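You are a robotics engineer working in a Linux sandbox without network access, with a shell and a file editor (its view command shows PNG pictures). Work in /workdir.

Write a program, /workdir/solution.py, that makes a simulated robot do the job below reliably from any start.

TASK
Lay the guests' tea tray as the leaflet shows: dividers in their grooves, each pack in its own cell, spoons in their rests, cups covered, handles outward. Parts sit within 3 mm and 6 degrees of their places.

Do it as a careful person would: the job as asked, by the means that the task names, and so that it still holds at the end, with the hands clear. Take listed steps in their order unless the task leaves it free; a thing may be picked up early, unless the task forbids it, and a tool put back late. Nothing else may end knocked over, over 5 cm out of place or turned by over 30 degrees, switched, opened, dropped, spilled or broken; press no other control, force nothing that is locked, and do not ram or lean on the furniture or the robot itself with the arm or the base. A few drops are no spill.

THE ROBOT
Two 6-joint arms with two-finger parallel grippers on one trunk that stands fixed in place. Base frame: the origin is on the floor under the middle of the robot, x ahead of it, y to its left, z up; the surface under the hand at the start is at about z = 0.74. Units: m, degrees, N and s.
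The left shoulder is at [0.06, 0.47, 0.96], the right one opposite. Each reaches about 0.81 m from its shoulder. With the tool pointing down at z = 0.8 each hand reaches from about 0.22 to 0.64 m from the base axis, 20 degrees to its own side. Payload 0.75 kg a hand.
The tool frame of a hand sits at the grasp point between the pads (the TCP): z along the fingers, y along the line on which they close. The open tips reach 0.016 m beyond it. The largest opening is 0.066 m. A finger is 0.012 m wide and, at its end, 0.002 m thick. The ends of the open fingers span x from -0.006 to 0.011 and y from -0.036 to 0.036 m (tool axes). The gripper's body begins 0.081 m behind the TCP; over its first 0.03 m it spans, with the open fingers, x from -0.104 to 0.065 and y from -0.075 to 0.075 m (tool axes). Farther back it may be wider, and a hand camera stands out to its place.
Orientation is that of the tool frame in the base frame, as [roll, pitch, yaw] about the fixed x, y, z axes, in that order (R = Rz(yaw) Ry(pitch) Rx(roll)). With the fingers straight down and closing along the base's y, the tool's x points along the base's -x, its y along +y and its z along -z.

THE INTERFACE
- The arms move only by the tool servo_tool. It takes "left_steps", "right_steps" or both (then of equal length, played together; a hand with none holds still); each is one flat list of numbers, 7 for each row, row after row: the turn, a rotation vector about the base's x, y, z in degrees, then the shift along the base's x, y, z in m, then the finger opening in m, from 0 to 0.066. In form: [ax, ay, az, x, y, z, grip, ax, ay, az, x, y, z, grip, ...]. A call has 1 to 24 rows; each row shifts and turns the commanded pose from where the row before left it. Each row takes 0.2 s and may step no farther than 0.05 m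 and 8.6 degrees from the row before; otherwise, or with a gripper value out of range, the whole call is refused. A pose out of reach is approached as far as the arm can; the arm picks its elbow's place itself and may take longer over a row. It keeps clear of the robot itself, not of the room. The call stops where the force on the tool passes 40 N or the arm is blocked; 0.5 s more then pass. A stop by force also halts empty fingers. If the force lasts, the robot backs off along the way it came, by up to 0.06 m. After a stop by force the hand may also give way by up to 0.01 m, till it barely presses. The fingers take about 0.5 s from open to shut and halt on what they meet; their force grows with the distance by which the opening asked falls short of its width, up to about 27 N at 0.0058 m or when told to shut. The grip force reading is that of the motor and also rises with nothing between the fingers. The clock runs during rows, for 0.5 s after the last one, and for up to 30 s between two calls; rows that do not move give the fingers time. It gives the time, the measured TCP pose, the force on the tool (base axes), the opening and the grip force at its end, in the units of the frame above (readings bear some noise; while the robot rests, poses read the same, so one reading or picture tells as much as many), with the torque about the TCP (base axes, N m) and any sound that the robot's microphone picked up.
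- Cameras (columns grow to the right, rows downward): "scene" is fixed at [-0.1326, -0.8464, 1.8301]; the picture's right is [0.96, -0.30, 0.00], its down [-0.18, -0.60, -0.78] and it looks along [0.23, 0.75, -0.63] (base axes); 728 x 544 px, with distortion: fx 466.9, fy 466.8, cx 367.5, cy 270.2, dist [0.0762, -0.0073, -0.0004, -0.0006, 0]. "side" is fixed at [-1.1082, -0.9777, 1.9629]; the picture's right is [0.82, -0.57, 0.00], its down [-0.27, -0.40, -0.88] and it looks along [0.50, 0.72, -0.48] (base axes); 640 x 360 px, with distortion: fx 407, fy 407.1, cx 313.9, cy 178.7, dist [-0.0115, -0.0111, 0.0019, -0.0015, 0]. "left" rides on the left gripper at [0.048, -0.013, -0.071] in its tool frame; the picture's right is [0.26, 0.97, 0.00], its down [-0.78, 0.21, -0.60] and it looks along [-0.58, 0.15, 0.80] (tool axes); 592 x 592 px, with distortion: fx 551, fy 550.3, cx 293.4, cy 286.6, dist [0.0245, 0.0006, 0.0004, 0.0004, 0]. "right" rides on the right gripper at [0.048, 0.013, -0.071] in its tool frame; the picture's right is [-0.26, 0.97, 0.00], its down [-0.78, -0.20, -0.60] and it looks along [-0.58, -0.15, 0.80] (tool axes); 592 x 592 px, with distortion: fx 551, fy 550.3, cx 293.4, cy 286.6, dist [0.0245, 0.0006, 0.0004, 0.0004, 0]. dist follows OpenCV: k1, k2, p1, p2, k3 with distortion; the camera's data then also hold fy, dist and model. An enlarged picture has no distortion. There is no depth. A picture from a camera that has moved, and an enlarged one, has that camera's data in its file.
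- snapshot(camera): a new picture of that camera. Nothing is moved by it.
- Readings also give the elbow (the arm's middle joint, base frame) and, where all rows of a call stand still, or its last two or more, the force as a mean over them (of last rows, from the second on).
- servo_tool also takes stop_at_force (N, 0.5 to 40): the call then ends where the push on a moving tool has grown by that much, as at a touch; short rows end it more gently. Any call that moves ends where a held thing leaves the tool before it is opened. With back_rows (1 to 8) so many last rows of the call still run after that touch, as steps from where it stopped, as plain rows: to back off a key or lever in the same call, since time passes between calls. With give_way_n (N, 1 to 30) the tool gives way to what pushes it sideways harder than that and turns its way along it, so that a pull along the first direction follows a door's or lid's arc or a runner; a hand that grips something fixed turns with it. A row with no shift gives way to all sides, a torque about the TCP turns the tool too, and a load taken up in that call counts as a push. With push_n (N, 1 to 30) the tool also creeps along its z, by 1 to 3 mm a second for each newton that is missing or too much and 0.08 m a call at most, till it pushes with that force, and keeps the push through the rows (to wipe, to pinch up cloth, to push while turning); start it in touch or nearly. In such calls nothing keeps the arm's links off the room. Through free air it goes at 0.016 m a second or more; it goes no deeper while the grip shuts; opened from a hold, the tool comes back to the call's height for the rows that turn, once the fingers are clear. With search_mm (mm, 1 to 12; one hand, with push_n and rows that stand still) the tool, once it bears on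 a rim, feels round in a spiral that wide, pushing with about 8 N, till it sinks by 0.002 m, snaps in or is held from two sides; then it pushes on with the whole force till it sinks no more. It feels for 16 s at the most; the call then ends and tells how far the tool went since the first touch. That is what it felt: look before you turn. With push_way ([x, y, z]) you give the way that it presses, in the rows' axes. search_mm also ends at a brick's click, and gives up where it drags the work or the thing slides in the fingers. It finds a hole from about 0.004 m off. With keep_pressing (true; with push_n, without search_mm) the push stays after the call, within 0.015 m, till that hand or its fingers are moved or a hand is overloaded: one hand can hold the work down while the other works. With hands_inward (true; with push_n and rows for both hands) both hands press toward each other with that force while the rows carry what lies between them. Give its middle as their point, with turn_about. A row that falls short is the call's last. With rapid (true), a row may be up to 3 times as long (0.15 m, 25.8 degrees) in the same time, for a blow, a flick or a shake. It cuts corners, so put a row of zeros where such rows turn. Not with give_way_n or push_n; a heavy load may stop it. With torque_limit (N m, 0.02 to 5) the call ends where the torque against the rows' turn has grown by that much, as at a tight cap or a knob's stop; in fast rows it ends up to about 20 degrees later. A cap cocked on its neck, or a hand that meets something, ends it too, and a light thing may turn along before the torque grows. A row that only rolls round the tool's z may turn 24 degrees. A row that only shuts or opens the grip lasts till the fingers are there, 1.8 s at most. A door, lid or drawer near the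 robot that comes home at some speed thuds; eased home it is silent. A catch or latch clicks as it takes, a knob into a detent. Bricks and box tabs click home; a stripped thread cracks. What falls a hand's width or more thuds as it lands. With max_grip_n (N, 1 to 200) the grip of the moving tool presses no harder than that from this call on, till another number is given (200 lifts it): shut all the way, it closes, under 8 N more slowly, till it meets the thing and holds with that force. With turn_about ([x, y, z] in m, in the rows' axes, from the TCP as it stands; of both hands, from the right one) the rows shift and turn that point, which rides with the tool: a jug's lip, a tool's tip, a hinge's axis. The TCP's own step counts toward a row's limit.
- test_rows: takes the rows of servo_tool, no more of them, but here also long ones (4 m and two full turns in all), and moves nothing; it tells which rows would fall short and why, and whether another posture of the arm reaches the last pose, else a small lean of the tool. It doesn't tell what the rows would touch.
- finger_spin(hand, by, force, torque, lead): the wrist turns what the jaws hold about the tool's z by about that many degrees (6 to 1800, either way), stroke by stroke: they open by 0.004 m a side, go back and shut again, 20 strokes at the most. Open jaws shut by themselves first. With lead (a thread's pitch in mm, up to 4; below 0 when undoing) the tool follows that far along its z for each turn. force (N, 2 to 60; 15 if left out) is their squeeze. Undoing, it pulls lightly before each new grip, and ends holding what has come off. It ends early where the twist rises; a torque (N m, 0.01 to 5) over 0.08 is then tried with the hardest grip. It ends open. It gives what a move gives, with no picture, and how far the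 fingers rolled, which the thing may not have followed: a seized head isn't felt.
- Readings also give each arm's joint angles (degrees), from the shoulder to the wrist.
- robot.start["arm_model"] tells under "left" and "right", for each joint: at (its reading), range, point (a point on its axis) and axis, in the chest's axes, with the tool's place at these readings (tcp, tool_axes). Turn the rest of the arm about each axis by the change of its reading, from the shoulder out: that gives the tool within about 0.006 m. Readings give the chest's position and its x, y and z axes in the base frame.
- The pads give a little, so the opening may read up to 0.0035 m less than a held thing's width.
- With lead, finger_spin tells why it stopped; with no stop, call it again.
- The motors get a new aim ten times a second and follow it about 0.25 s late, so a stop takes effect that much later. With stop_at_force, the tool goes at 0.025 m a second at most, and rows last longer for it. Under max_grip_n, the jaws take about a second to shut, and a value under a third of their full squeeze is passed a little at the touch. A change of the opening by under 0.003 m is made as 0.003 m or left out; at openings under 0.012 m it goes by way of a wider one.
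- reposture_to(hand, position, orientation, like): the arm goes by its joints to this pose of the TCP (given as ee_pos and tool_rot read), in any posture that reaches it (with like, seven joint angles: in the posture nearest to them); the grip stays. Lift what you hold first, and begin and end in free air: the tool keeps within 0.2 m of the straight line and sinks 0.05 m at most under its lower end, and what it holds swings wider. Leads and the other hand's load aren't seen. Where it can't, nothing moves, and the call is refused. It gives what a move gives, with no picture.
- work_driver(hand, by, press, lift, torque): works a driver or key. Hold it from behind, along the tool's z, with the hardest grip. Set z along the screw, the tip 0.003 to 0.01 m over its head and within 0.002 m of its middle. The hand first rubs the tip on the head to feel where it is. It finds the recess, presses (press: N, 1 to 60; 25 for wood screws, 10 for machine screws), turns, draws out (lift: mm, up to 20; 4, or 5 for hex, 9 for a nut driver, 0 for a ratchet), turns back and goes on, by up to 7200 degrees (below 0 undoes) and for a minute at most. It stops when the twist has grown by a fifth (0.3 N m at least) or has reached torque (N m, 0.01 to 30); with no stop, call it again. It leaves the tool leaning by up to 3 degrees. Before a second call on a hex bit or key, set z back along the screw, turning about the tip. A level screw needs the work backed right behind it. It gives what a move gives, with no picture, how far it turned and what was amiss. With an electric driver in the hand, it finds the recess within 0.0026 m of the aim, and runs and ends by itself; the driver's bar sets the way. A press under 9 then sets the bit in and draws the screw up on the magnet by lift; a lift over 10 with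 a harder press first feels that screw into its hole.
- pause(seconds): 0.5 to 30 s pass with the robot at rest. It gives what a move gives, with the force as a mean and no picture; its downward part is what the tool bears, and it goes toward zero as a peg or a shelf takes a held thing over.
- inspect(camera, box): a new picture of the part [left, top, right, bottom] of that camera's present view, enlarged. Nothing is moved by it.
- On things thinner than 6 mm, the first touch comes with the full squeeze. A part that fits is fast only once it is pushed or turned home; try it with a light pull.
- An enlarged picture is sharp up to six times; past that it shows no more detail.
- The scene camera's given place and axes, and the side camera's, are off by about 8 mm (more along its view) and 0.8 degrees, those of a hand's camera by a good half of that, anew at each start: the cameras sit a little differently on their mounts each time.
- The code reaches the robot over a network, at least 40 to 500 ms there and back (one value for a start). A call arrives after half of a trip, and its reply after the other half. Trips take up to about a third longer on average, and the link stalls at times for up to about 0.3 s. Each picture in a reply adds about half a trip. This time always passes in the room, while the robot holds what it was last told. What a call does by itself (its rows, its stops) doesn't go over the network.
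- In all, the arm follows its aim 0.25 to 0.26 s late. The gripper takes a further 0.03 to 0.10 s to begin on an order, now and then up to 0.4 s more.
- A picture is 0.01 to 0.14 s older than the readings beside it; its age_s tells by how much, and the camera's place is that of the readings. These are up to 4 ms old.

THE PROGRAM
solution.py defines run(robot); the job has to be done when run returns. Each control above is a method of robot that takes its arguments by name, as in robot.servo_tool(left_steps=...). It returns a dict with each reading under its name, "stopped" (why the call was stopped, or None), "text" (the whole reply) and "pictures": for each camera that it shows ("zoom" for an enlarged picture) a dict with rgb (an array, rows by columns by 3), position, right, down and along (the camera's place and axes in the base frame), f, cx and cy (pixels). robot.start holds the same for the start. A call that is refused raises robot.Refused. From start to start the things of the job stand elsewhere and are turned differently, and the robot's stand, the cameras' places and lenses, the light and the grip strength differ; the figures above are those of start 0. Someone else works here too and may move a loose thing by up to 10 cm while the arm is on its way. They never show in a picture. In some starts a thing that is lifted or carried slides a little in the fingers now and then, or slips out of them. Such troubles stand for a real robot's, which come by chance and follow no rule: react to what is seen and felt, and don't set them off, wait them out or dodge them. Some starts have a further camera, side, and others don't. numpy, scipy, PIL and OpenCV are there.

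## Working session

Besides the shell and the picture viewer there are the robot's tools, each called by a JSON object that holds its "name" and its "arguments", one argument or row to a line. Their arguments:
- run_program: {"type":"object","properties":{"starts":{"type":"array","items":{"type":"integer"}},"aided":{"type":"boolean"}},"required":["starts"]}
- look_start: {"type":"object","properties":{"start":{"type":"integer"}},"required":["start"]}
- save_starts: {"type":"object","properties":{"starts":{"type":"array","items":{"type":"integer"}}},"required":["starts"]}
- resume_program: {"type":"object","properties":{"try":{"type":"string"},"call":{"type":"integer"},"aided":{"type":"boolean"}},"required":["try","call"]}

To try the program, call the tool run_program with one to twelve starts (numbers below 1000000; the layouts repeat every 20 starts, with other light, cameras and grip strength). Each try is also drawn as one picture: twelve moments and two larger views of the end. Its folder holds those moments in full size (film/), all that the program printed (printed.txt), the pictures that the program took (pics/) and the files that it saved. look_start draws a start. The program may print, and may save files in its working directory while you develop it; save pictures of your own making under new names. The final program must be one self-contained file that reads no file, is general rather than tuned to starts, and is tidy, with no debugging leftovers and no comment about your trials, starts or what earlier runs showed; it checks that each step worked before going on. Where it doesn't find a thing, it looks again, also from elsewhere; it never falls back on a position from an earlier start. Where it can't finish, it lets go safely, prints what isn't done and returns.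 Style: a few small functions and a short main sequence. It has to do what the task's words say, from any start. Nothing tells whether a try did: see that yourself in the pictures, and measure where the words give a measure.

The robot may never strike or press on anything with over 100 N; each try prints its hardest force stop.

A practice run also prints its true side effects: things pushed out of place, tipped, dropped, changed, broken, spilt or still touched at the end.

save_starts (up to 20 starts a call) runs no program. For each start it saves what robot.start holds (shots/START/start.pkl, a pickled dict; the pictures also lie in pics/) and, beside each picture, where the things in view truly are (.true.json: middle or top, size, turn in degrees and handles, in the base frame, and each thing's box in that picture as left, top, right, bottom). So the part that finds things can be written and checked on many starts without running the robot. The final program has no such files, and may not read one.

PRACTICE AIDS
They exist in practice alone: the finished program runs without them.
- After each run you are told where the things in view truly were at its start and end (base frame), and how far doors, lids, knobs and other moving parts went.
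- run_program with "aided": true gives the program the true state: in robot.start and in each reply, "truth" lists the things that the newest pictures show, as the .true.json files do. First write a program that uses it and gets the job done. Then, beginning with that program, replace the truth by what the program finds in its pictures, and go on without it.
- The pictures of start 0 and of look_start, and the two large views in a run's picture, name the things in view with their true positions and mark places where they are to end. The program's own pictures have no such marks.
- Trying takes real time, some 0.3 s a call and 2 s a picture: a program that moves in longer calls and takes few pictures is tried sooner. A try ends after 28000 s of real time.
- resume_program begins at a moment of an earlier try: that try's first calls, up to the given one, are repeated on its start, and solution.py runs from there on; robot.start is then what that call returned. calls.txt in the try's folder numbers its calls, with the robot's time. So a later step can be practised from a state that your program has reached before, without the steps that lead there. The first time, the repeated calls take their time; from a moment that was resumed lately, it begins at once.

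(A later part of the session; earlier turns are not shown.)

View /workdir/tmp/m0.png

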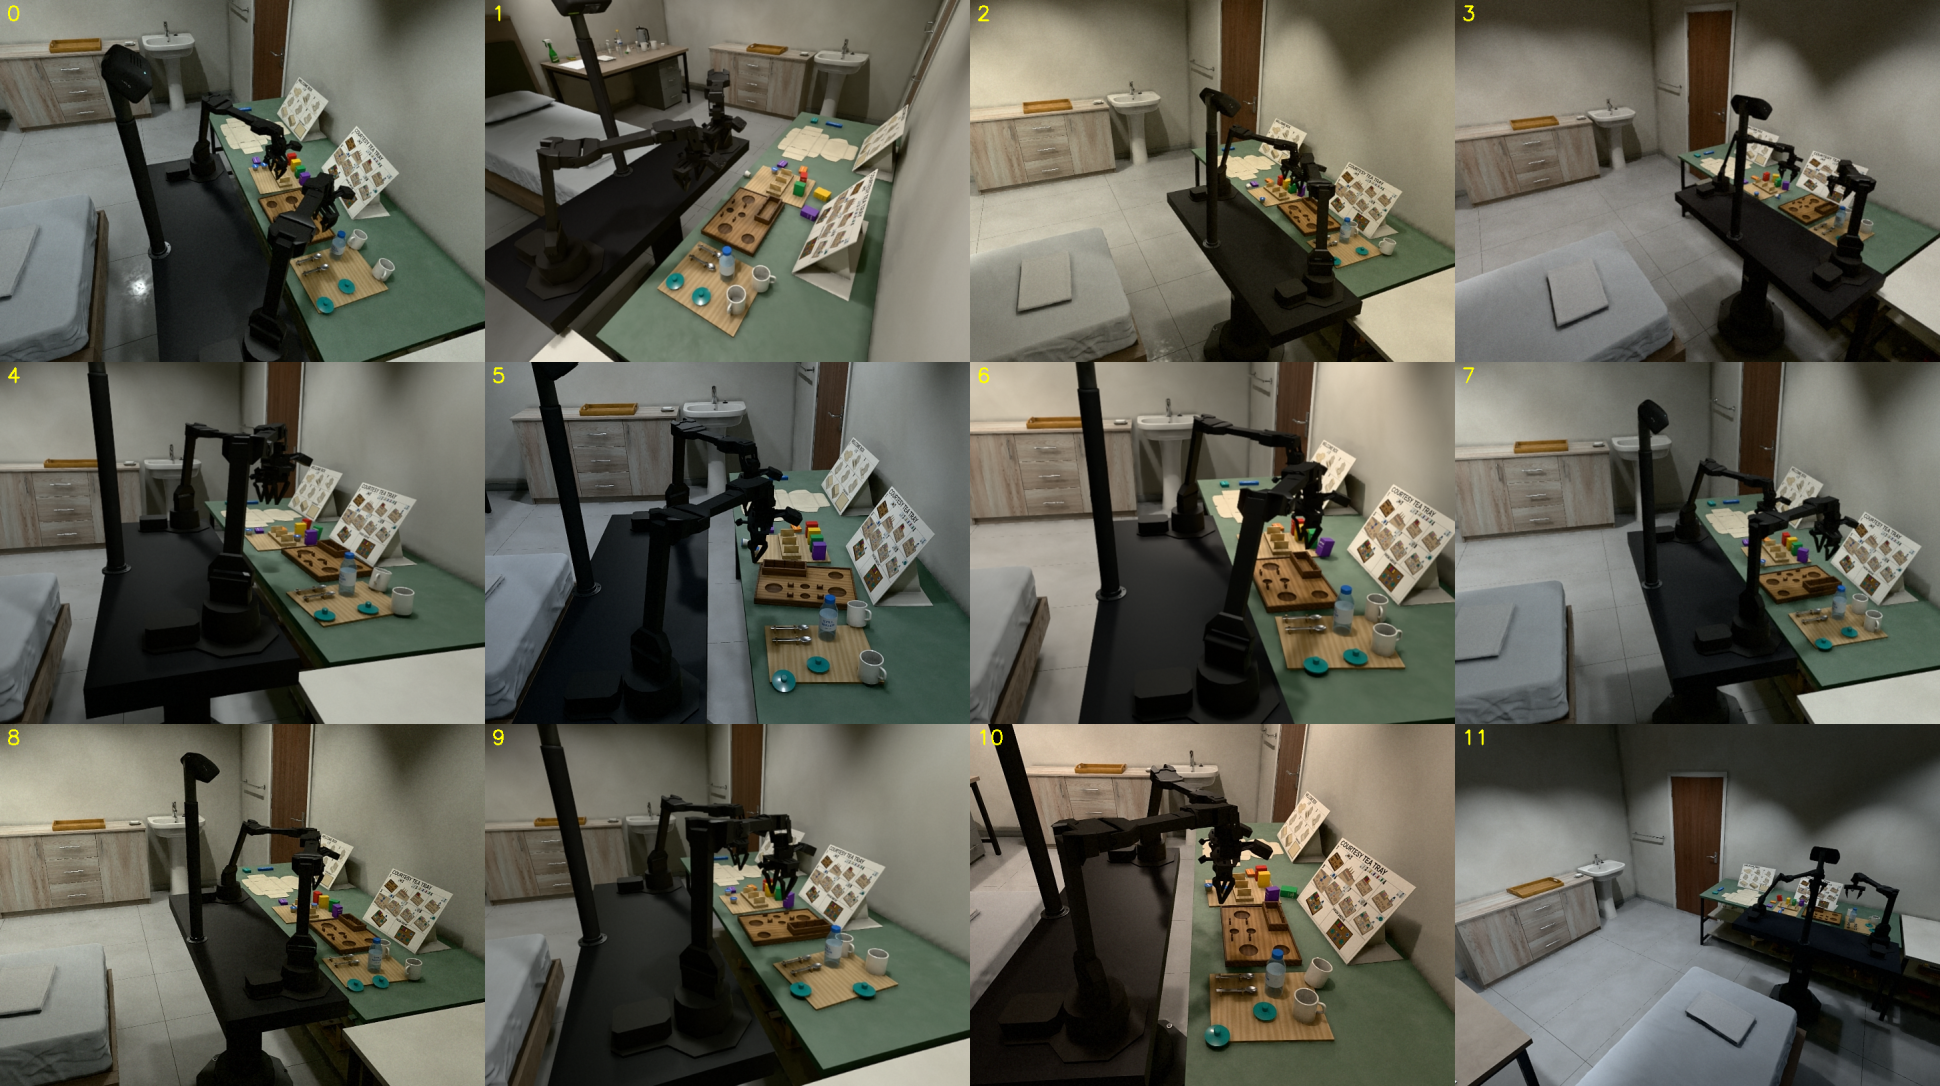

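```bash
cd /workdir
cat > solution.py <<'E'
import numpy as np, pickle
from scipy.spatial.transform import Rotation as Ro
def rot(r): return Ro.from_euler('xyz',r,degrees=True).as_matrix()
def down(yaw=0,lean=0):
    return (Ro.from_euler('z',yaw,degrees=True)*Ro.from_euler('y',180+lean,degrees=True)).as_matrix()
class Arm:
    def __init__(s,robot,side):
        s.robot,s.side=robot,side
        s.p=np.array(robot.start[side+'_ee_pos']);s.R=rot(robot.start[side+'_tool_rot']);s.g=.066
    def go(s,p,R,**k):
        p=np.array(p,float)
        w=Ro.from_matrix(R@s.R.T).as_rotvec(degrees=True);d=p-s.p
        n=int(max(1,np.ceil(np.linalg.norm(d)/.04),np.ceil(np.linalg.norm(w)/8)))
        rows=[*(w/n),*(d/n),s.g]*n
        r=s.robot.servo_tool(**{s.side+'_steps':[float(x) for x in rows]},**k)
        s.p,s.R=p,R
        print(s.side,np.round(p,4),np.round(Ro.from_matrix(R).as_euler('xyz',degrees=True),1),'->',r[s.side+'_ee_pos'],r[s.side+'_tool_rot'],r['stopped'],list(r['pictures']),r['time_s'])
        return r
def run(robot):
    L=Arm(robot,'left');R=Arm(robot,'right')
    r=R.go([.35,-.3,1.05],down(0,0))
    print(r['text'])
    L.go([.42,.08,1.05],down(0,-25))
    r=robot.snapshot(camera='left');print(r['text'])
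    for box in ([0,0,296,296],[296,0,592,296],[0,296,296,592],[296,296,592,592]):
        r=robot.inspect(camera='left',box=box)
    print(r['text'],{k:(v if k!='rgb' else v.shape) for k,v in r['pictures']['zoom'].items()})
    L.go([.35,.1,1.1],down(0,35))
    robot.snapshot(camera='left')
    L.go([.45,.4,1.05],down(0,35))
    robot.snapshot(camera='left')
    R.go([.45,-.25,1.05],down(0,35))
    robot.snapshot(camera='right')
    r=robot.inspect(camera='scene',box=[480,180,600,330])
    print(r['text'],{k:(v if k!='rgb' else v.shape) for k,v in r['pictures']['zoom'].items()})
E
```

```text
(no output)
```

{"name": "run_program", "arguments": {
  "starts": [0],
  "aided": true
}}

```text
start 0: the program ran to its end; ended at 10 s after 14 calls; force stops 0; side effects: none; picture: runs/002_start0/film.png
truly, at the start (base frame, m): tea tray middle [0.417, 0.083, 0.765], turned 92.0 degrees; divider middle [0.479, 0.482, 0.772], turned -93.0 degrees; divider middle [0.476, 0.407, 0.772], turned -93.0 degrees; divider middle [0.473, 0.332, 0.772], turned -93.0 degrees; green tea pack middle [0.58, 0.37, 0.781], turned -93.0 degrees; breakfast tea pack middle [0.585, 0.498, 0.781], turned -93.0 degrees; coffee pack middle [0.577, 0.306, 0.781], turned -93.0 degrees; sugar pack middle [0.582, 0.434, 0.781], turned -93.0 degrees; tea cup middle [0.596, -0.143, 0.782], turned -169.0 degrees; cup cover middle [0.454, -0.312, 0.762], turned -30.0 degrees; milk portion middle [0.364, 0.504, 0.762], turned 95.0 degrees; coffee spoon middle [0.371, -0.163, 0.761], turned -88.0 degrees; tea cup middle [0.608, -0.309, 0.78], turned -131.0 degrees; cup cover middle [0.339, -0.356, 0.762], turned -2.0 degrees; milk portion middle [0.418, 0.504, 0.762], turned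 -87.0 degrees; coffee spoon middle [0.373, -0.218, 0.761], turned -88.0 degrees
truly, at the end (base frame, m): tea tray middle [0.417, 0.083, 0.765], turned 92.0 degrees; divider middle [0.479, 0.482, 0.772], turned -93.0 degrees; divider middle [0.476, 0.407, 0.772], turned -93.0 degrees; divider middle [0.473, 0.332, 0.772], turned -93.0 degrees; green tea pack middle [0.58, 0.37, 0.781], turned -93.0 degrees; breakfast tea pack middle [0.585, 0.498, 0.781], turned -93.0 degrees; coffee pack middle [0.577, 0.306, 0.781], turned -93.0 degrees; sugar pack middle [0.582, 0.434, 0.781], turned -93.0 degrees; tea cup middle [0.596, -0.143, 0.782], turned -169.0 degrees; cup cover middle [0.454, -0.312, 0.762], turned -30.0 degrees; milk portion middle [0.364, 0.504, 0.762], turned 95.0 degrees; coffee spoon middle [0.371, -0.163, 0.761], turned -88.0 degrees; tea cup middle [0.608, -0.309, 0.78], turned -131.0 degrees; cup cover middle [0.339, -0.356, 0.762], turned -2.0 degrees; milk portion middle [0.418, 0.504, 0.762], turned -87.0 degrees; coffee spoon middle [0.373, -0.218, 0.761], turned -88.0 degrees
right [ 0.35 -0.3   1.05] [180.   0. 180.] -> [0.3522, -0.2966, 1.0499] [179.8, 0.0, -179.9] None [] 1.4
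time_s: 1.4
left_ee_pos: [0.3239, 0.1402, 1.007]
left_tool_rot: [179.4, -0.6, 179.7]
left_ft_force: [0.1, 0.5, 0.9]
left_ft_torque: [0.01, 0.04, -0.02]
left_width: 0.066
left_grip_force: 0.1
left_joint angles: [51.3, 13.3, 0.0, 82.7, 0.1, 84.9, 50.9]
left_elbow: [0.1391, 0.3709, 1.238]
right_ee_pos: [0.3522, -0.2966, 1.0499]
right_tool_rot: [179.8, 0.0, -179.9]
right_ft_force: [4.2, 1.7, 1.4]
right_ft_torque: [0.05, -0.12, -0.01]
right_width: 0.066
right_grip_force: 0.1
right_joint angles: [30.6, -3.8, 0.0, 96.3, 0.2, 87.4, 30.4]
right_elbow: [0.0942, -0.4497, 1.2631]
right joints allow a turn about the tool's z of: [140.0, -200.0]
chest position: [0.0, 0.0001, 0.96]
chest axes: [[1.0, 0.0, 0.0], [0.0, 1.0, 0.0], [0.0, 0.0, 1.0]]
left [0.42 0.08 1.05] [180.  25. 180.] -> [0.418, 0.0818, 1.0492] [179.7, 24.4, 179.4] None [] 2.8
taken
2.01 times; it has an f, cx and cy of its own {'position': array([0.3462, 0.0696, 1.0949]), 'right': array([-0.2245,  0.9691, -0.1017]), 'down': array([0.4589, 0.1973, 0.8663]), 'along': array([ 0.8597,  0.1479, -0.489 ]), 'f': 1109.4, 'cx': -4.8, 'cy': -18.8, 'age_s': 0.03, 'rgb': (592, 592, 3)}
left [0.35 0.1  1.1 ] [180. -35. 180.] -> [0.3811, 0.0913, 1.0807] [-179.5, -8.4, -179.8] None [] 5.1
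left [0.45 0.4  1.05] [180. -35. 180.] -> [0.4801, 0.3911, 1.0304] [-179.1, -9.2, -179.6] None [] 7.8
right [ 0.45 -0.25  1.05] [180. -35. 180.] -> [0.4321, -0.257, 1.0503] [179.8, -28.8, -179.9] None [] 9.5
3.64 times; it has an f, cx and cy of its own {'position': array([-0.1326, -0.8464,  1.8301]), 'right': array([ 0.9553, -0.2955,  0.    ]), 'down': array([-0.1847, -0.5971, -0.7806]), 'along': array([ 0.2307,  0.7457, -0.6251]), 'f': 1699.7, 'cx': -255.5, 'cy': 326.1, 'age_s': 0.051, 'rgb': (543, 728, 3)}
```

```bash
cd /workdir; ls runs/002_start0 runs/002_start0/*/; cat runs/002_start0/calls.txt | cut -c1-200
```

```text
runs/002_start0:
calls.txt
film
film.png
pics
printed.txt
solution.py

runs/002_start0/film/:
00_0s.png
01_0s.png
02_0s.png
03_5s.png
04_5s.png
05_5s.png
06_5s.png
07_5s.png
08_5s.png
09_10s.png
10_10s.png
11_10s.png

runs/002_start0/pics/:
000_left.json
000_left.png
000_right.json
000_right.png
000_scene.json
000_scene.png
000_side.json
000_side.png
003_left.json
003_left.png
004_zoom.json
004_zoom.png
005_zoom.json
005_zoom.png
006_zoom.json
006_zoom.png
007_zoom.json
007_zoom.png
010_left.json
010_left.png
012_left.json
012_left.png
014_right.json
014_right.png
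015_zoom.json
015_zoom.png
1 1.4 s servo_tool
2 2.8 s servo_tool
3 2.9 s snapshot
4 3.1 s inspect
5 3.2 s inspect
6 3.3 s inspect
7 3.5 s inspect
8 5.1 s servo_tool
9 5.2 s snapshot
10 7.8 s servo_tool
11 7.8 s snapshot
12 9.5 s servo_tool
13 9.6 s snapshot
14 9.7 s inspect
```

View /workdir/runs/002_start0/pics/003_left.png

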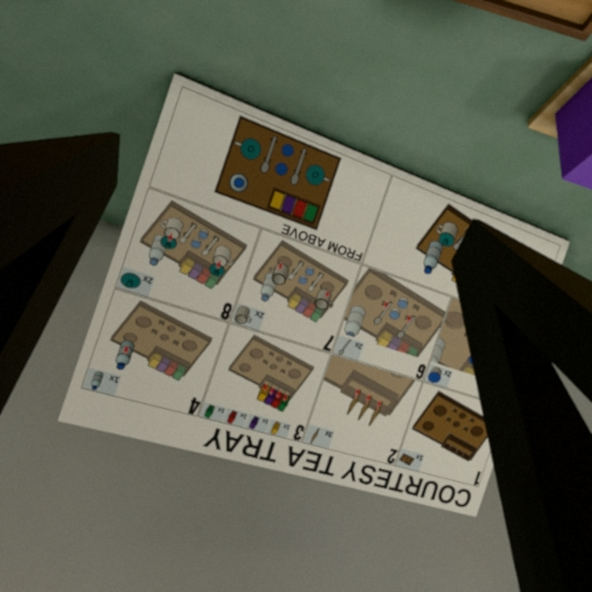

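View /workdir/runs/002_start0/pics/015_zoom.png

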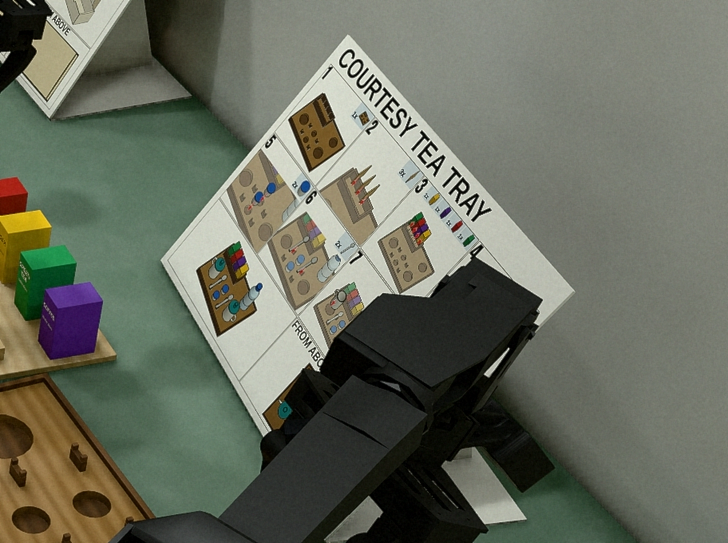

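View /workdir/runs/002_start0/film.png

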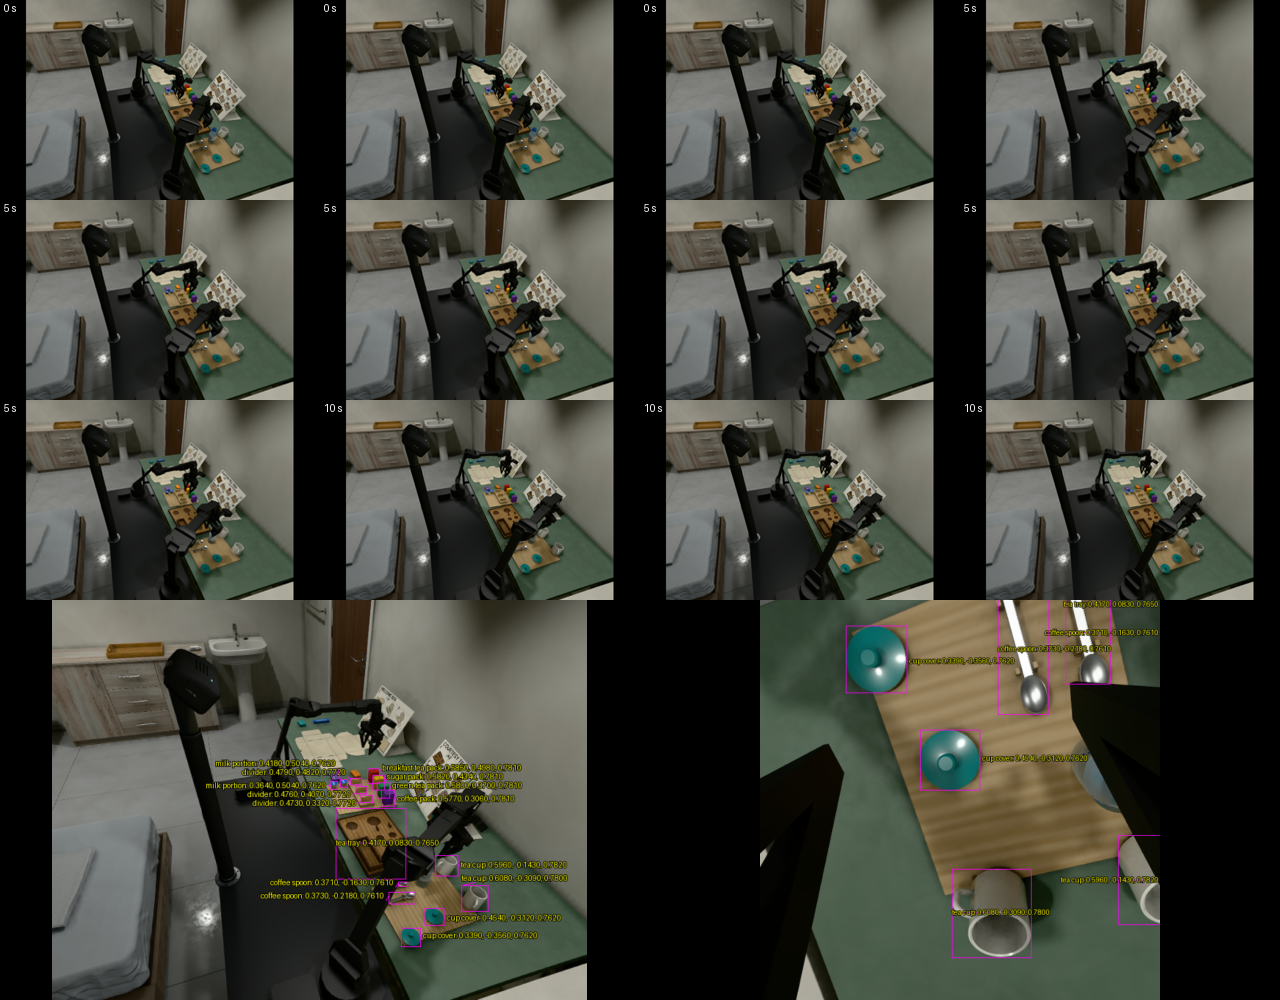

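```bash
cd /workdir; python3 - <<'E'
import re
s=open('solution.py').read()
s=s[:s.index('def run')]+'''def run(robot):
    L=Arm(robot,'left');R=Arm(robot,'right')
    r=R.go([.35,-.3,1.05],down(0,0))
    ty=[t for t in robot.start['truth']['things'] if t['name']=='tea tray'][0]['centre'][1] if isinstance(robot.start['truth'],dict) else [t for t in robot.start['truth'] if t['name']=='tea tray'][0]['centre'][1]
    L.go([.40,ty+.04,1.07],down(-10,-15))
    r=robot.snapshot(camera='left')
    for y in (150,270,390):
      for x in (110,230,350):
        r=robot.inspect(camera='left',box=[x,y,x+140,y+140])
    print(r['truth'])
'''
open('solution.py','w').write(s)
E
```

```text
(no output)
```

{"name": "run_program", "arguments": {
  "starts": [0],
  "aided": true
}}

```text
start 0: the program ran to its end; ended at 4 s after 12 calls; force stops 0; side effects: none; picture: runs/003_start0/film.png
truly, at the start (base frame, m): tea tray middle [0.417, 0.083, 0.765], turned 92.0 degrees; divider middle [0.479, 0.482, 0.772], turned -93.0 degrees; divider middle [0.476, 0.407, 0.772], turned -93.0 degrees; divider middle [0.473, 0.332, 0.772], turned -93.0 degrees; green tea pack middle [0.58, 0.37, 0.781], turned -93.0 degrees; breakfast tea pack middle [0.585, 0.498, 0.781], turned -93.0 degrees; coffee pack middle [0.577, 0.306, 0.781], turned -93.0 degrees; sugar pack middle [0.582, 0.434, 0.781], turned -93.0 degrees; tea cup middle [0.596, -0.143, 0.782], turned -169.0 degrees; cup cover middle [0.454, -0.312, 0.762], turned -30.0 degrees; milk portion middle [0.364, 0.504, 0.762], turned 95.0 degrees; coffee spoon middle [0.371, -0.163, 0.761], turned -88.0 degrees; tea cup middle [0.608, -0.309, 0.78], turned -131.0 degrees; cup cover middle [0.339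, -0.356, 0.762], turned -2.0 degrees; milk portion middle [0.418, 0.504, 0.762], turned -87.0 degrees; coffee spoon middle [0.373, -0.218, 0.761], turned -88.0 degrees
truly, at the end (base frame, m): tea tray middle [0.417, 0.083, 0.765], turned 92.0 degrees; divider middle [0.479, 0.482, 0.772], turned -93.0 degrees; divider middle [0.476, 0.407, 0.772], turned -93.0 degrees; divider middle [0.473, 0.332, 0.772], turned -93.0 degrees; green tea pack middle [0.58, 0.37, 0.781], turned -93.0 degrees; breakfast tea pack middle [0.585, 0.498, 0.781], turned -93.0 degrees; coffee pack middle [0.577, 0.306, 0.781], turned -93.0 degrees; sugar pack middle [0.582, 0.434, 0.781], turned -93.0 degrees; tea cup middle [0.596, -0.143, 0.782], turned -169.0 degrees; cup cover middle [0.454, -0.312, 0.762], turned -30.0 degrees; milk portion middle [0.364, 0.504, 0.762], turned 95.0 degrees; coffee spoon middle [0.371, -0.163, 0.761], turned -88.0 degrees; tea cup middle [0.608, -0.309, 0.78], turned -131.0 degrees; cup cover middle [0.339, -0.356, 0.762], turned -2.0 degrees; milk portion middle [0.418, 0.504, 0.762], turned -87.0 degrees; coffee spoon middle [0.373, -0.218, 0.761], turned -88.0 degrees
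right [ 0.35 -0.3   1.05] [180.   0. 180.] -> [0.3516, -0.2966, 1.0497] [179.9, -0.1, -179.9] None [] 1.4
left [0.4   0.123 1.07 ] [180.  15. 170.] -> [0.3965, 0.1234, 1.0701] [-179.7, 14.4, 170.2] None [] 2.6
[{'name': 'tea tray', 'centre': [0.417, 0.083, 0.765], 'size': [0.34, 0.24, 0.05], 'yaw': 92.0, 'tilt': 0, 'foot_top_z': [0.74, 0.79]}, {'name': 'divider', 'centre': [0.479, 0.482, 0.772], 'size': [0.004, 0.057, 0.048], 'yaw': -93.0, 'tilt': 0, 'foot_top_z': [0.748, 0.796]}, {'name': 'divider', 'centre': [0.476, 0.407, 0.772], 'size': [0.004, 0.057, 0.048], 'yaw': -93.0, 'tilt': 0, 'foot_top_z': [0.748, 0.796]}, {'name': 'divider', 'centre': [0.473, 0.332, 0.772], 'size': [0.004, 0.057, 0.048], 'yaw': -93.0, 'tilt': 0, 'foot_top_z': [0.748, 0.796]}, {'name': 'green tea pack', 'centre': [0.58, 0.37, 0.781], 'size': [0.032, 0.048, 0.066], 'yaw': -93.0, 'tilt': 0, 'foot_top_z': [0.748, 0.814]}, {'name': 'breakfast tea pack', 'centre': [0.585, 0.498, 0.781], 'size': [0.032, 0.048, 0.066], 'yaw': -93.0, 'tilt': 0, 'foot_top_z': [0.748, 0.814]}, {'name': 'coffee pack', 'centre': [0.577, 0.306, 0.781], 'size': [0.032, 0.048, 0.066], 'yaw': -93.0, 'tilt': 0, 'foot_top_z': [0.748, 0.814]}, {'name': 'sugar pack', 'centre': [0.582, 0.434, 0.781], 'size': [0.032, 0.048, 0.066], 'yaw': -93.0, 'tilt': 0, 'foot_top_z': [0.748, 0.814]}, {'name': 'tea cup', 'centre': [0.596, -0.143, 0.782], 'size': [0.083, 0.06, 0.066], 'yaw': -169.0, 'tilt': 16, 'foot_top_z': [0.738, 0.826]}, {'name': 'cup cover', 'centre': [0.454, -0.312, 0.762], 'size': [0.062, 0.062, 0.029], 'yaw': -30.0, 'tilt': 0, 'foot_top_z': [0.748, 0.777]}, {'name': 'milk portion', 'centre': [0.364, 0.504, 0.762], 'size': [0.037, 0.037, 0.027], 'yaw': 95.0, 'tilt': 0, 'foot_top_z': [0.748, 0.775]}, {'name': 'coffee spoon',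 'centre': [0.371, -0.163, 0.761], 'size': [0.024, 0.116, 0.005], 'yaw': -88.0, 'tilt': 0, 'foot_top_z': [0.759, 0.763]}, {'name': 'tea cup', 'centre': [0.608, -0.309, 0.78], 'size': [0.083, 0.06, 0.066], 'yaw': -131.0, 'tilt': 14, 'foot_top_z': [0.736, 0.825]}, {'name': 'cup cover', 'centre': [0.339, -0.356, 0.762], 'size': [0.062, 0.062, 0.029], 'yaw': -2.0, 'tilt': 0, 'foot_top_z': [0.748, 0.777]}, {'name': 'milk portion', 'centre': [0.418, 0.504, 0.762], 'size': [0.037, 0.037, 0.027], 'yaw': -87.0, 'tilt': 0, 'foot_top_z': [0.748, 0.775]}, {'name': 'coffee spoon', 'centre': [0.373, -0.218, 0.761], 'size': [0.024, 0.116, 0.005], 'yaw': -88.0, 'tilt': 0, 'foot_top_z': [0.759, 0.763]}]
```

```bash
cd /workdir; python3 - <<'E'
import cv2,json,glob,numpy as np
fs=sorted(glob.glob('runs/003_start0/pics/*_zoom.png'))
F=2200;can=np.zeros((1700,1700,3),np.uint8)
for f in fs:
    j=json.load(open(f[:-3]+'json'));im=cv2.imread(f)
    s=F/j['f']
    M=np.array([[s,0,750-s*j['cx']],[0,s,600-s*j['cy']]])
    w=cv2.warpAffine(im,M,(1700,1700));m=cv2.warpAffine(np.ones(im.shape[:2],np.uint8),M,(1700,1700),flags=0)
    m=cv2.erode(m,np.ones((3,3)))
    can[m>0]=w[m>0]
cv2.imwrite('tmp/leaf.png',can[::-1,::-1])
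E
```

```text
(no output)
```

View /workdir/tmp/leaf.png

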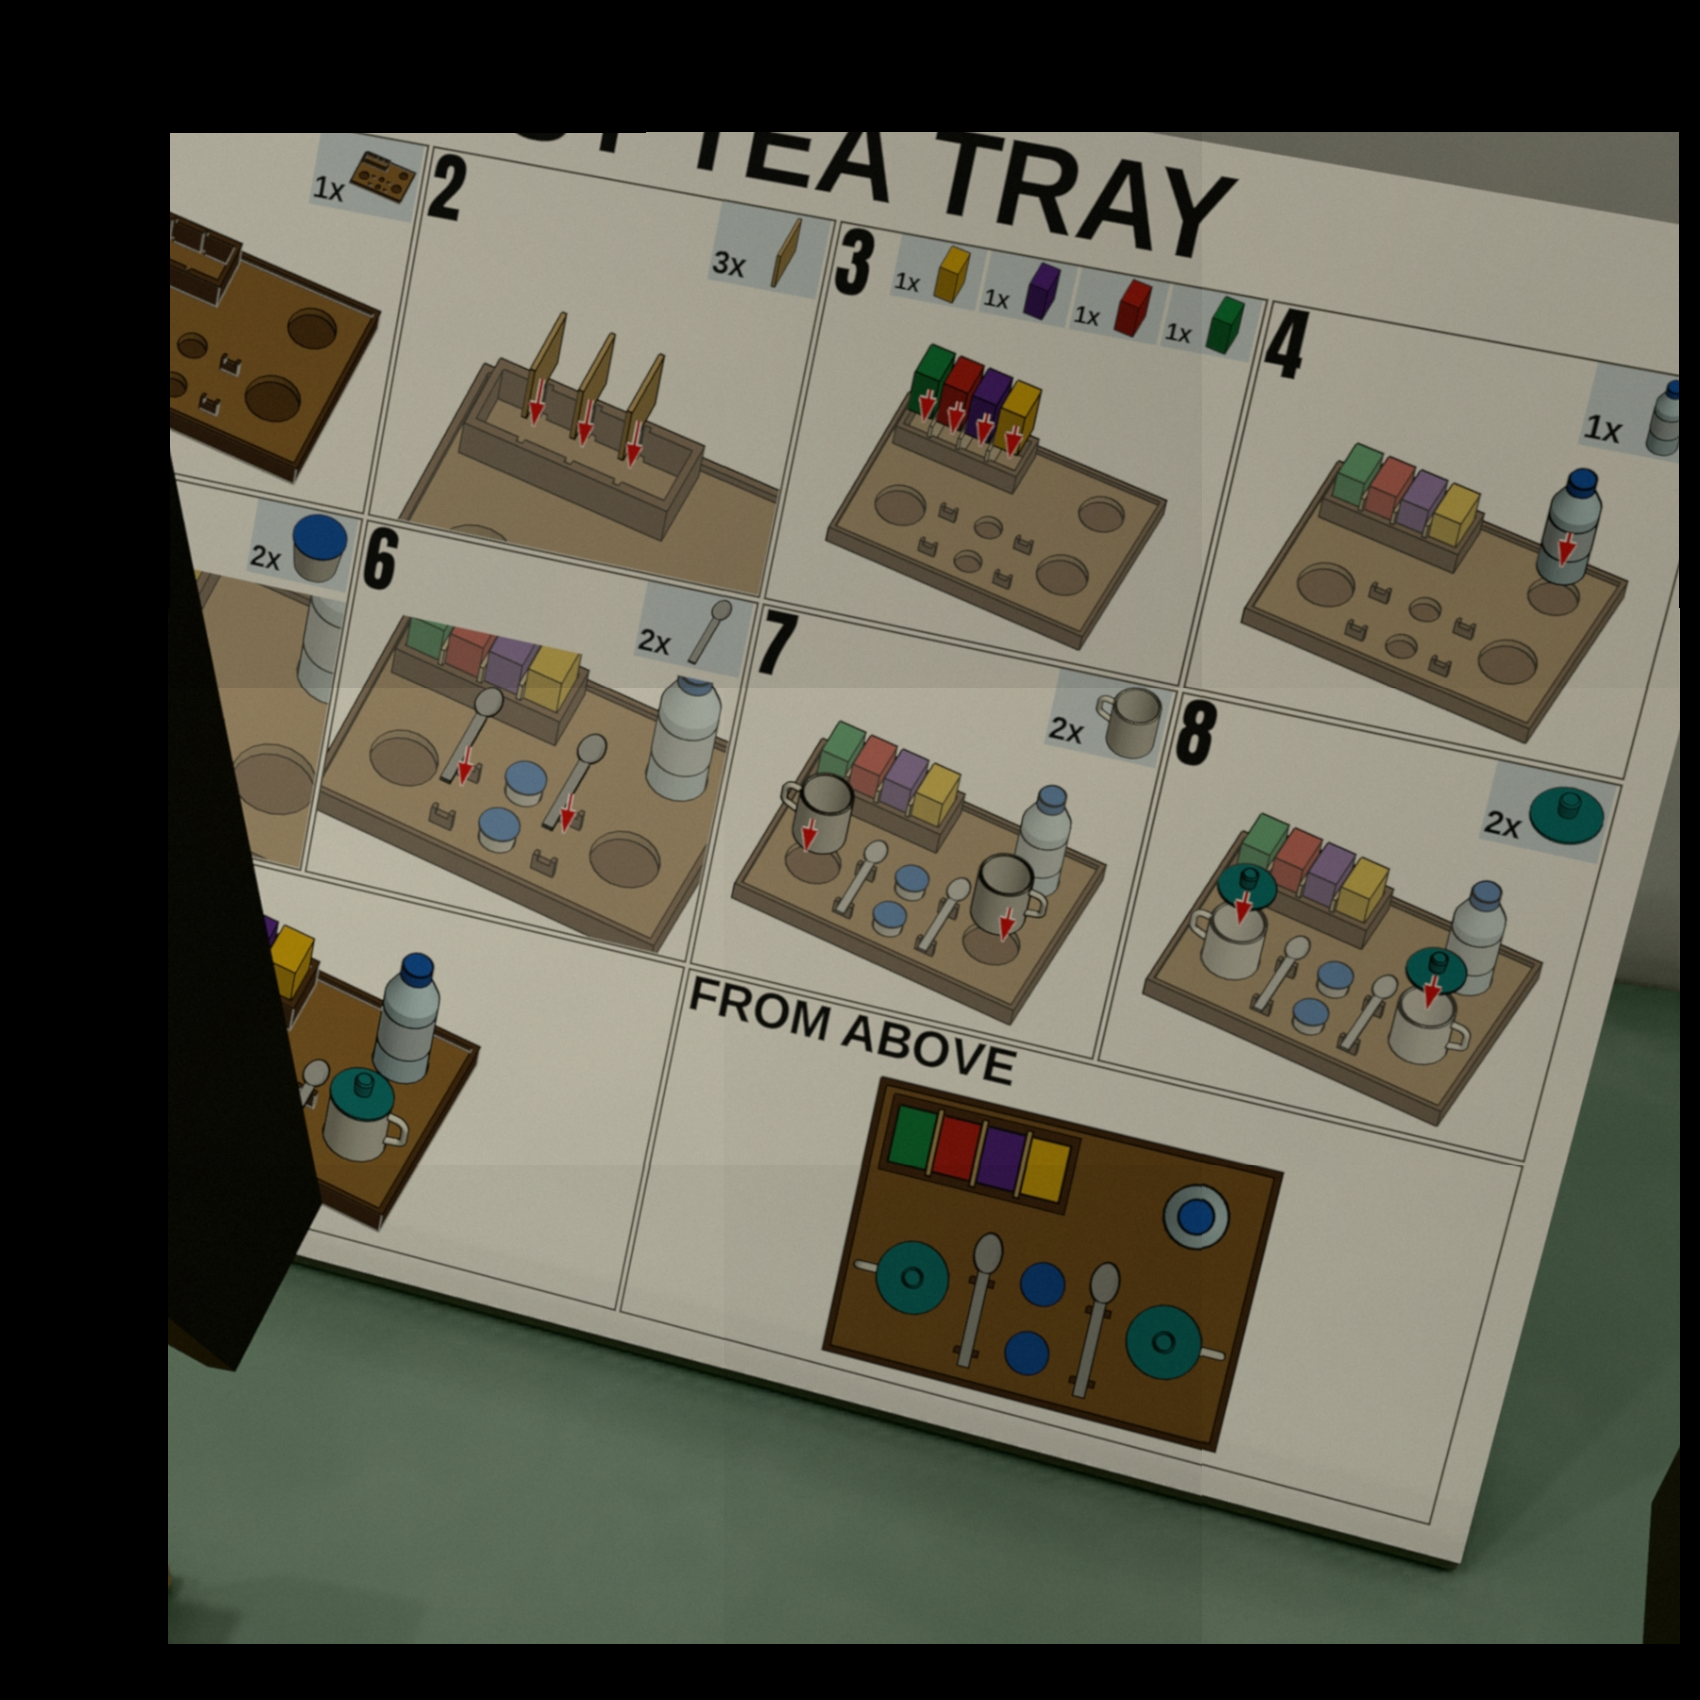

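```bash
cd /workdir
mkdir -p dev; cat > dev/base.py <<'E'
import numpy as np, pickle, time, os, json
from scipy.spatial.transform import Rotation as Ro
np.set_printoptions(precision=4,suppress=True,linewidth=200)
def rot(r): return Ro.from_euler('xyz',r,degrees=True).as_matrix()
def Rx(a): return Ro.from_euler('x',a,degrees=True).as_matrix()
def Ry(a): return Ro.from_euler('y',a,degrees=True).as_matrix()
def Rz(a): return Ro.from_euler('z',a,degrees=True).as_matrix()
def down(yaw=0,lean=0): return Rz(yaw)@Ry(180-lean)
UP,FORE,HAND,BEND=.30594,.3,.1997,11.31
R0=np.array([[0,0,1],[0,1,0],[-1,0,0.]])
SG={'left':-1,'right':1}
def shoulder(side): return np.array([.06,-SG[side]*.47,.96])
def fk(side,q):
    s=SG[side];A=Rz(s*q[0])
    e=shoulder(side)+A@Ry(q[1]+BEND)@[0,0,UP]
    F=A@Ry(q[1]+q[2]-90);w=e+F[:,0]*FORE
    R=F@Rx(s*q[3])@Ry(q[4])@Rx(s*q[5])@R0
    return w+R[:,2]*HAND,R
def ik(side,p,R):
    s=SG[side];w=p-R[:,2]*HAND-shoulder(side)
    az=np.degrees(np.arctan2(w[1],w[0]));r=np.hypot(w[0],w[1]);d=np.linalg.norm(w)
    c=(d*d-UP*UP-FORE*FORE)/(2*UP*FORE)
    if abs(c)>1: return None
    b=np.arccos(c);t=np.degrees(np.arctan2(r,w[2])-np.arctan2(FORE*np.sin(b),UP+FORE*np.cos(b)))
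    q1,q2=t-BEND,np.degrees(b)+BEND
    M=(Rz(az)@Ry(q1+q2-90)).T@R@R0.T
    a,b,c=Ro.from_matrix(M).as_euler('XYX',degrees=True)
    return np.array([s*az,q1,q2,s*a,b,s*c])
def ok(q): return q is not None and -100<q[1]<67 and 25<q[2]<170 and abs(q[3])<120 and 10<q[4]<122 and abs(q[5])<170
LOG=[]
def keep(kind,r,**k):
    d={a:b for a,b in r.items() if a not in('pictures','text')}
    d['pictures']={c:{a:b for a,b in p.items() if a!='rgb'} for c,p in r.get('pictures',{}).items()}
    d.update(k,kind=kind);LOG.append(d);return r
def dump(): pickle.dump(LOG,open('log.pkl','wb'))
def joints(r,side): return np.delete(r[side+'_joint angles'],2)
class Arm:
    def __init__(s,robot,side):
        s.robot,s.side=robot,side
        s.p=np.array(robot.start[side+'_ee_pos']);s.R=rot(robot.start[side+'_tool_rot']);s.g=.066;s.r=robot.start
    def rows(s,rows,**k):
        r=s.robot.servo_tool(**{s.side+'_steps':[float(x) for x in np.ravel(rows)]},**k)
        for w in np.reshape(rows,(-1,7)):
            s.p=s.p+w[3:6];s.R=Ro.from_rotvec(w[:3],degrees=True).as_matrix()@s.R
        s.r=r
        return keep('move',r,side=s.side,cmd=(s.p,s.R),g=s.g,args=k)
    def go(s,p,R=None,step=.04,hold=0,**k):
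        p=np.array(p,float);R=s.R if R is None else R
        w=Ro.from_matrix(R@s.R.T).as_rotvec(degrees=True);d=p-s.p
        n=int(max(1,np.ceil(np.linalg.norm(d)/step),np.ceil(np.linalg.norm(w)/8)))
        return s.rows([[*(w/n),*(d/n),s.g]]*n+[[0]*6+[s.g]]*hold,**k)
    def goq(s,q,**k):
        q0=ik(s.side,s.p,s.R);n=int(np.ceil(np.abs(q-q0).max()/3))
        while True:
            P=[fk(s.side,q0+(q-q0)*t) for t in np.linspace(0,1,n+1)]
            rows=np.array([[*Ro.from_matrix(b[1]@a[1].T).as_rotvec(degrees=True),*(b[0]-a[0]),s.g] for a,b in zip(P,P[1:])])
            if np.linalg.norm(rows[:,:3],axis=1).max()<8.5 and np.linalg.norm(rows[:,3:6],axis=1).max()<.049: break
            n+=1
        for i in range(0,n,24): r=s.rows(rows[i:i+24],**k)
        return r
    def grip(s,g,**k):
        s.g=g;return s.rows([[0]*6+[g]],**k)
    def snap(s,**k): return keep('snap',s.robot.snapshot(camera=s.side),side=s.side,arm={a:b for a,b in s.r.items() if a not in('pictures','text','truth')},cmd=(s.p,s.R),**k)
    def here(s): return np.array(s.r[s.side+'_ee_pos']),rot(s.r[s.side+'_tool_rot'])
    def view(s,t,d,yaw,lean):
        R=down(yaw,lean);a=R@np.array([-.58,-SG[s.side]*.15,.8])
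        return np.array(t)-a*(d-.0866),R
def truth(r,name): return [t for t in r['truth'] if t['name']==name]
E
cat > dev/e1.py <<'E'
def run(robot):
    t0=time.time();print(os.getcwd(),os.cpu_count())
    A={s:Arm(robot,s) for s in SG};keep('start',robot.start)
    for s in SG: print(fk(s,joints(robot.start,s))[0],A[s].p,ik(s,A[s].p,A[s].R))
    tray=np.array(truth(robot.start,'tea tray')[0]['centre']);tray[2]=.755
    rng=np.random.default_rng(1)
    home={s:(np.array([.3,-SG[s]*.42,1.05]),down()) for s in SG}
    def tour(side,c,spread,n,zmin,dist):
        a=A[side];Q=[]
        while len(Q)<n:
            t=c+np.array([*rng.uniform(-1,1,2)*spread,0])
            p,R=a.view(t,rng.uniform(*dist),rng.uniform(-140,140),rng.uniform(-25,25))
            q=ik(side,p,R)
            if ok(q) and p[2]>zmin and .25<p[0]<.58 and (p[1]>.02 or p[2]>.93): Q.append(q)
        q=ik(side,a.p,a.R)
        while Q:
            i=int(np.argmin([np.abs(x-q).sum() for x in Q]));q=Q.pop(i)
            r=a.goq(q);a.snap()
            if r['stopped']: print('stopped',r['stopped'])
    A['right'].go(*home['right'])
    tour('left',tray,np.array([.07,.11]),24,.86,(.2,.36))
    tour('left',np.array([.43,.46,.755]),np.array([.11,.08]),14,.86,(.2,.33))
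    A['left'].goq(ik('left',*home['left']))
    tour('right',np.array([.43,-.2,.755]),np.array([.11,.08]),14,.93,(.25,.36))
    tour('right',tray,np.array([.07,.11]),8,.93,(.25,.36))
    dump();print(time.time()-t0)
E
cat dev/base.py dev/e1.py > solution.py
```

```text
(no output)
```

{"name": "run_program", "arguments": {
  "starts": [6],
  "aided": true
}}

```text
start 6: the program ran to its end; ended at 213 s after 128 calls; force stops 0; side effects: none; picture: runs/004_start6/film.png
truly, at the start (base frame, m): tea tray middle [0.378, 0.139, 0.765], turned -90.0 degrees; divider middle [0.423, 0.532, 0.772], turned -93.0 degrees; divider middle [0.418, 0.458, 0.772], turned -93.0 degrees; divider middle [0.414, 0.383, 0.772], turned -93.0 degrees; green tea pack middle [0.551, 0.417, 0.781], turned -9.0 degrees; breakfast tea pack middle [0.529, 0.547, 0.781], turned -93.0 degrees; coffee pack middle [0.574, 0.34, 0.779], turned 108.0 degrees; sugar pack middle [0.525, 0.483, 0.781], turned -93.0 degrees; tea cup middle [0.565, -0.121, 0.781], turned -99.0 degrees; cup cover middle [0.43, -0.287, 0.762], turned 82.0 degrees; coffee spoon middle [0.345, -0.098, 0.761], turned -97.0 degrees; tea cup middle [0.527, -0.261, 0.781], turned 4.0 degrees; cup cover middle [0.317, -0.305, 0.762], turned 40.0 degrees; milk portion middle [0.295, 0.407, 0.762], turned -5.0 degrees; coffee spoon middle [0.339, -0.153, 0.761], turned -97.0 degrees; sealed water bottle middle [0.443, -0.161, 0.819], turned -97.0 degrees
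truly, at the end (base frame, m): tea tray middle [0.378, 0.139, 0.765], turned -90.0 degrees; divider middle [0.423, 0.532, 0.772], turned -93.0 degrees; divider middle [0.418, 0.458, 0.772], turned -93.0 degrees; divider middle [0.414, 0.383, 0.772], turned -93.0 degrees; green tea pack middle [0.551, 0.417, 0.781], turned -9.0 degrees; breakfast tea pack middle [0.529, 0.547, 0.781], turned -93.0 degrees; coffee pack middle [0.574, 0.34, 0.779], turned 108.0 degrees; sugar pack middle [0.525, 0.483, 0.781], turned -93.0 degrees; tea cup middle [0.565, -0.121, 0.781], turned -99.0 degrees; cup cover middle [0.43, -0.287, 0.762], turned 82.0 degrees; milk portion middle [0.31, 0.561, 0.762], turned 111.0 degrees; coffee spoon middle [0.345, -0.098, 0.761], turned -97.0 degrees; tea cup middle [0.527, -0.261, 0.781], turned 4.0 degrees; cup cover middle [0.317, -0.305, 0.762], turned 40.0 degrees; milk portion middle [0.295, 0.407, 0.762], turned -5.0 degrees; coffee spoon middle [0.339, -0.153, 0.761], turned -97.0 degrees
/workdir/runs/004_start6 2
[0.3749 0.1845 1.0202] [0.3746 0.1847 1.0198] [42.2238 13.4661 80.0313 -0.0426 87.3501 42.123 ]
[ 0.3429 -0.0777  1.0055] [ 0.3428 -0.0783  1.0055] [54.1661 26.278  63.1991  0.0128 91.5227 53.8622]
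222.8956491947174
```

```bash
cd /workdir; ls runs/*6/ ; ls runs/*6/pics | wc -l
```

```text
calls.txt
film
film.png
log.pkl
pics
printed.txt
solution.py
128
```

```bash
cd /workdir; cat > dev/mont.py <<'E'
import sys,cv2,numpy as np,os
def mont(ims,out,cols=5,w=380,labels=None):
    T=[]
    for i,im in enumerate(ims):
        lab=labels[i] if labels else ''
        if isinstance(im,str): lab=lab or os.path.basename(im)[:-4];im=cv2.imread(im)
        h=w if im.shape[0]==im.shape[1] or T and T[0].shape[0]==w else int(w*im.shape[0]/im.shape[1])
        if T: h=T[0].shape[0]
        im=cv2.resize(im,(w,h),interpolation=cv2.INTER_AREA if w<im.shape[1] else cv2.INTER_CUBIC)
        cv2.putText(im,lab,(4,16),0,.5,(0,255,255),1);T.append(im)
    while len(T)%cols:T.append(T[0]*0)
    cv2.imwrite(out,np.vstack([np.hstack(T[i:i+cols]) for i in range(0,len(T),cols)]))
if __name__=='__main__': mont(sys.argv[3:],'tmp/m.png',int(sys.argv[1]),int(sys.argv[2]))
E
ls runs/004_start6/pics/*.png | sed -n 5,200p > tmp/l.txt; python3 dev/mont.py 6 300 $(head -24 tmp/l.txt); cp tmp/m.png tmp/m1.png;  python3 dev/mont.py 6 300 $(sed -n 25,54p tmp/l.txt)
```

```text
(no output)
```

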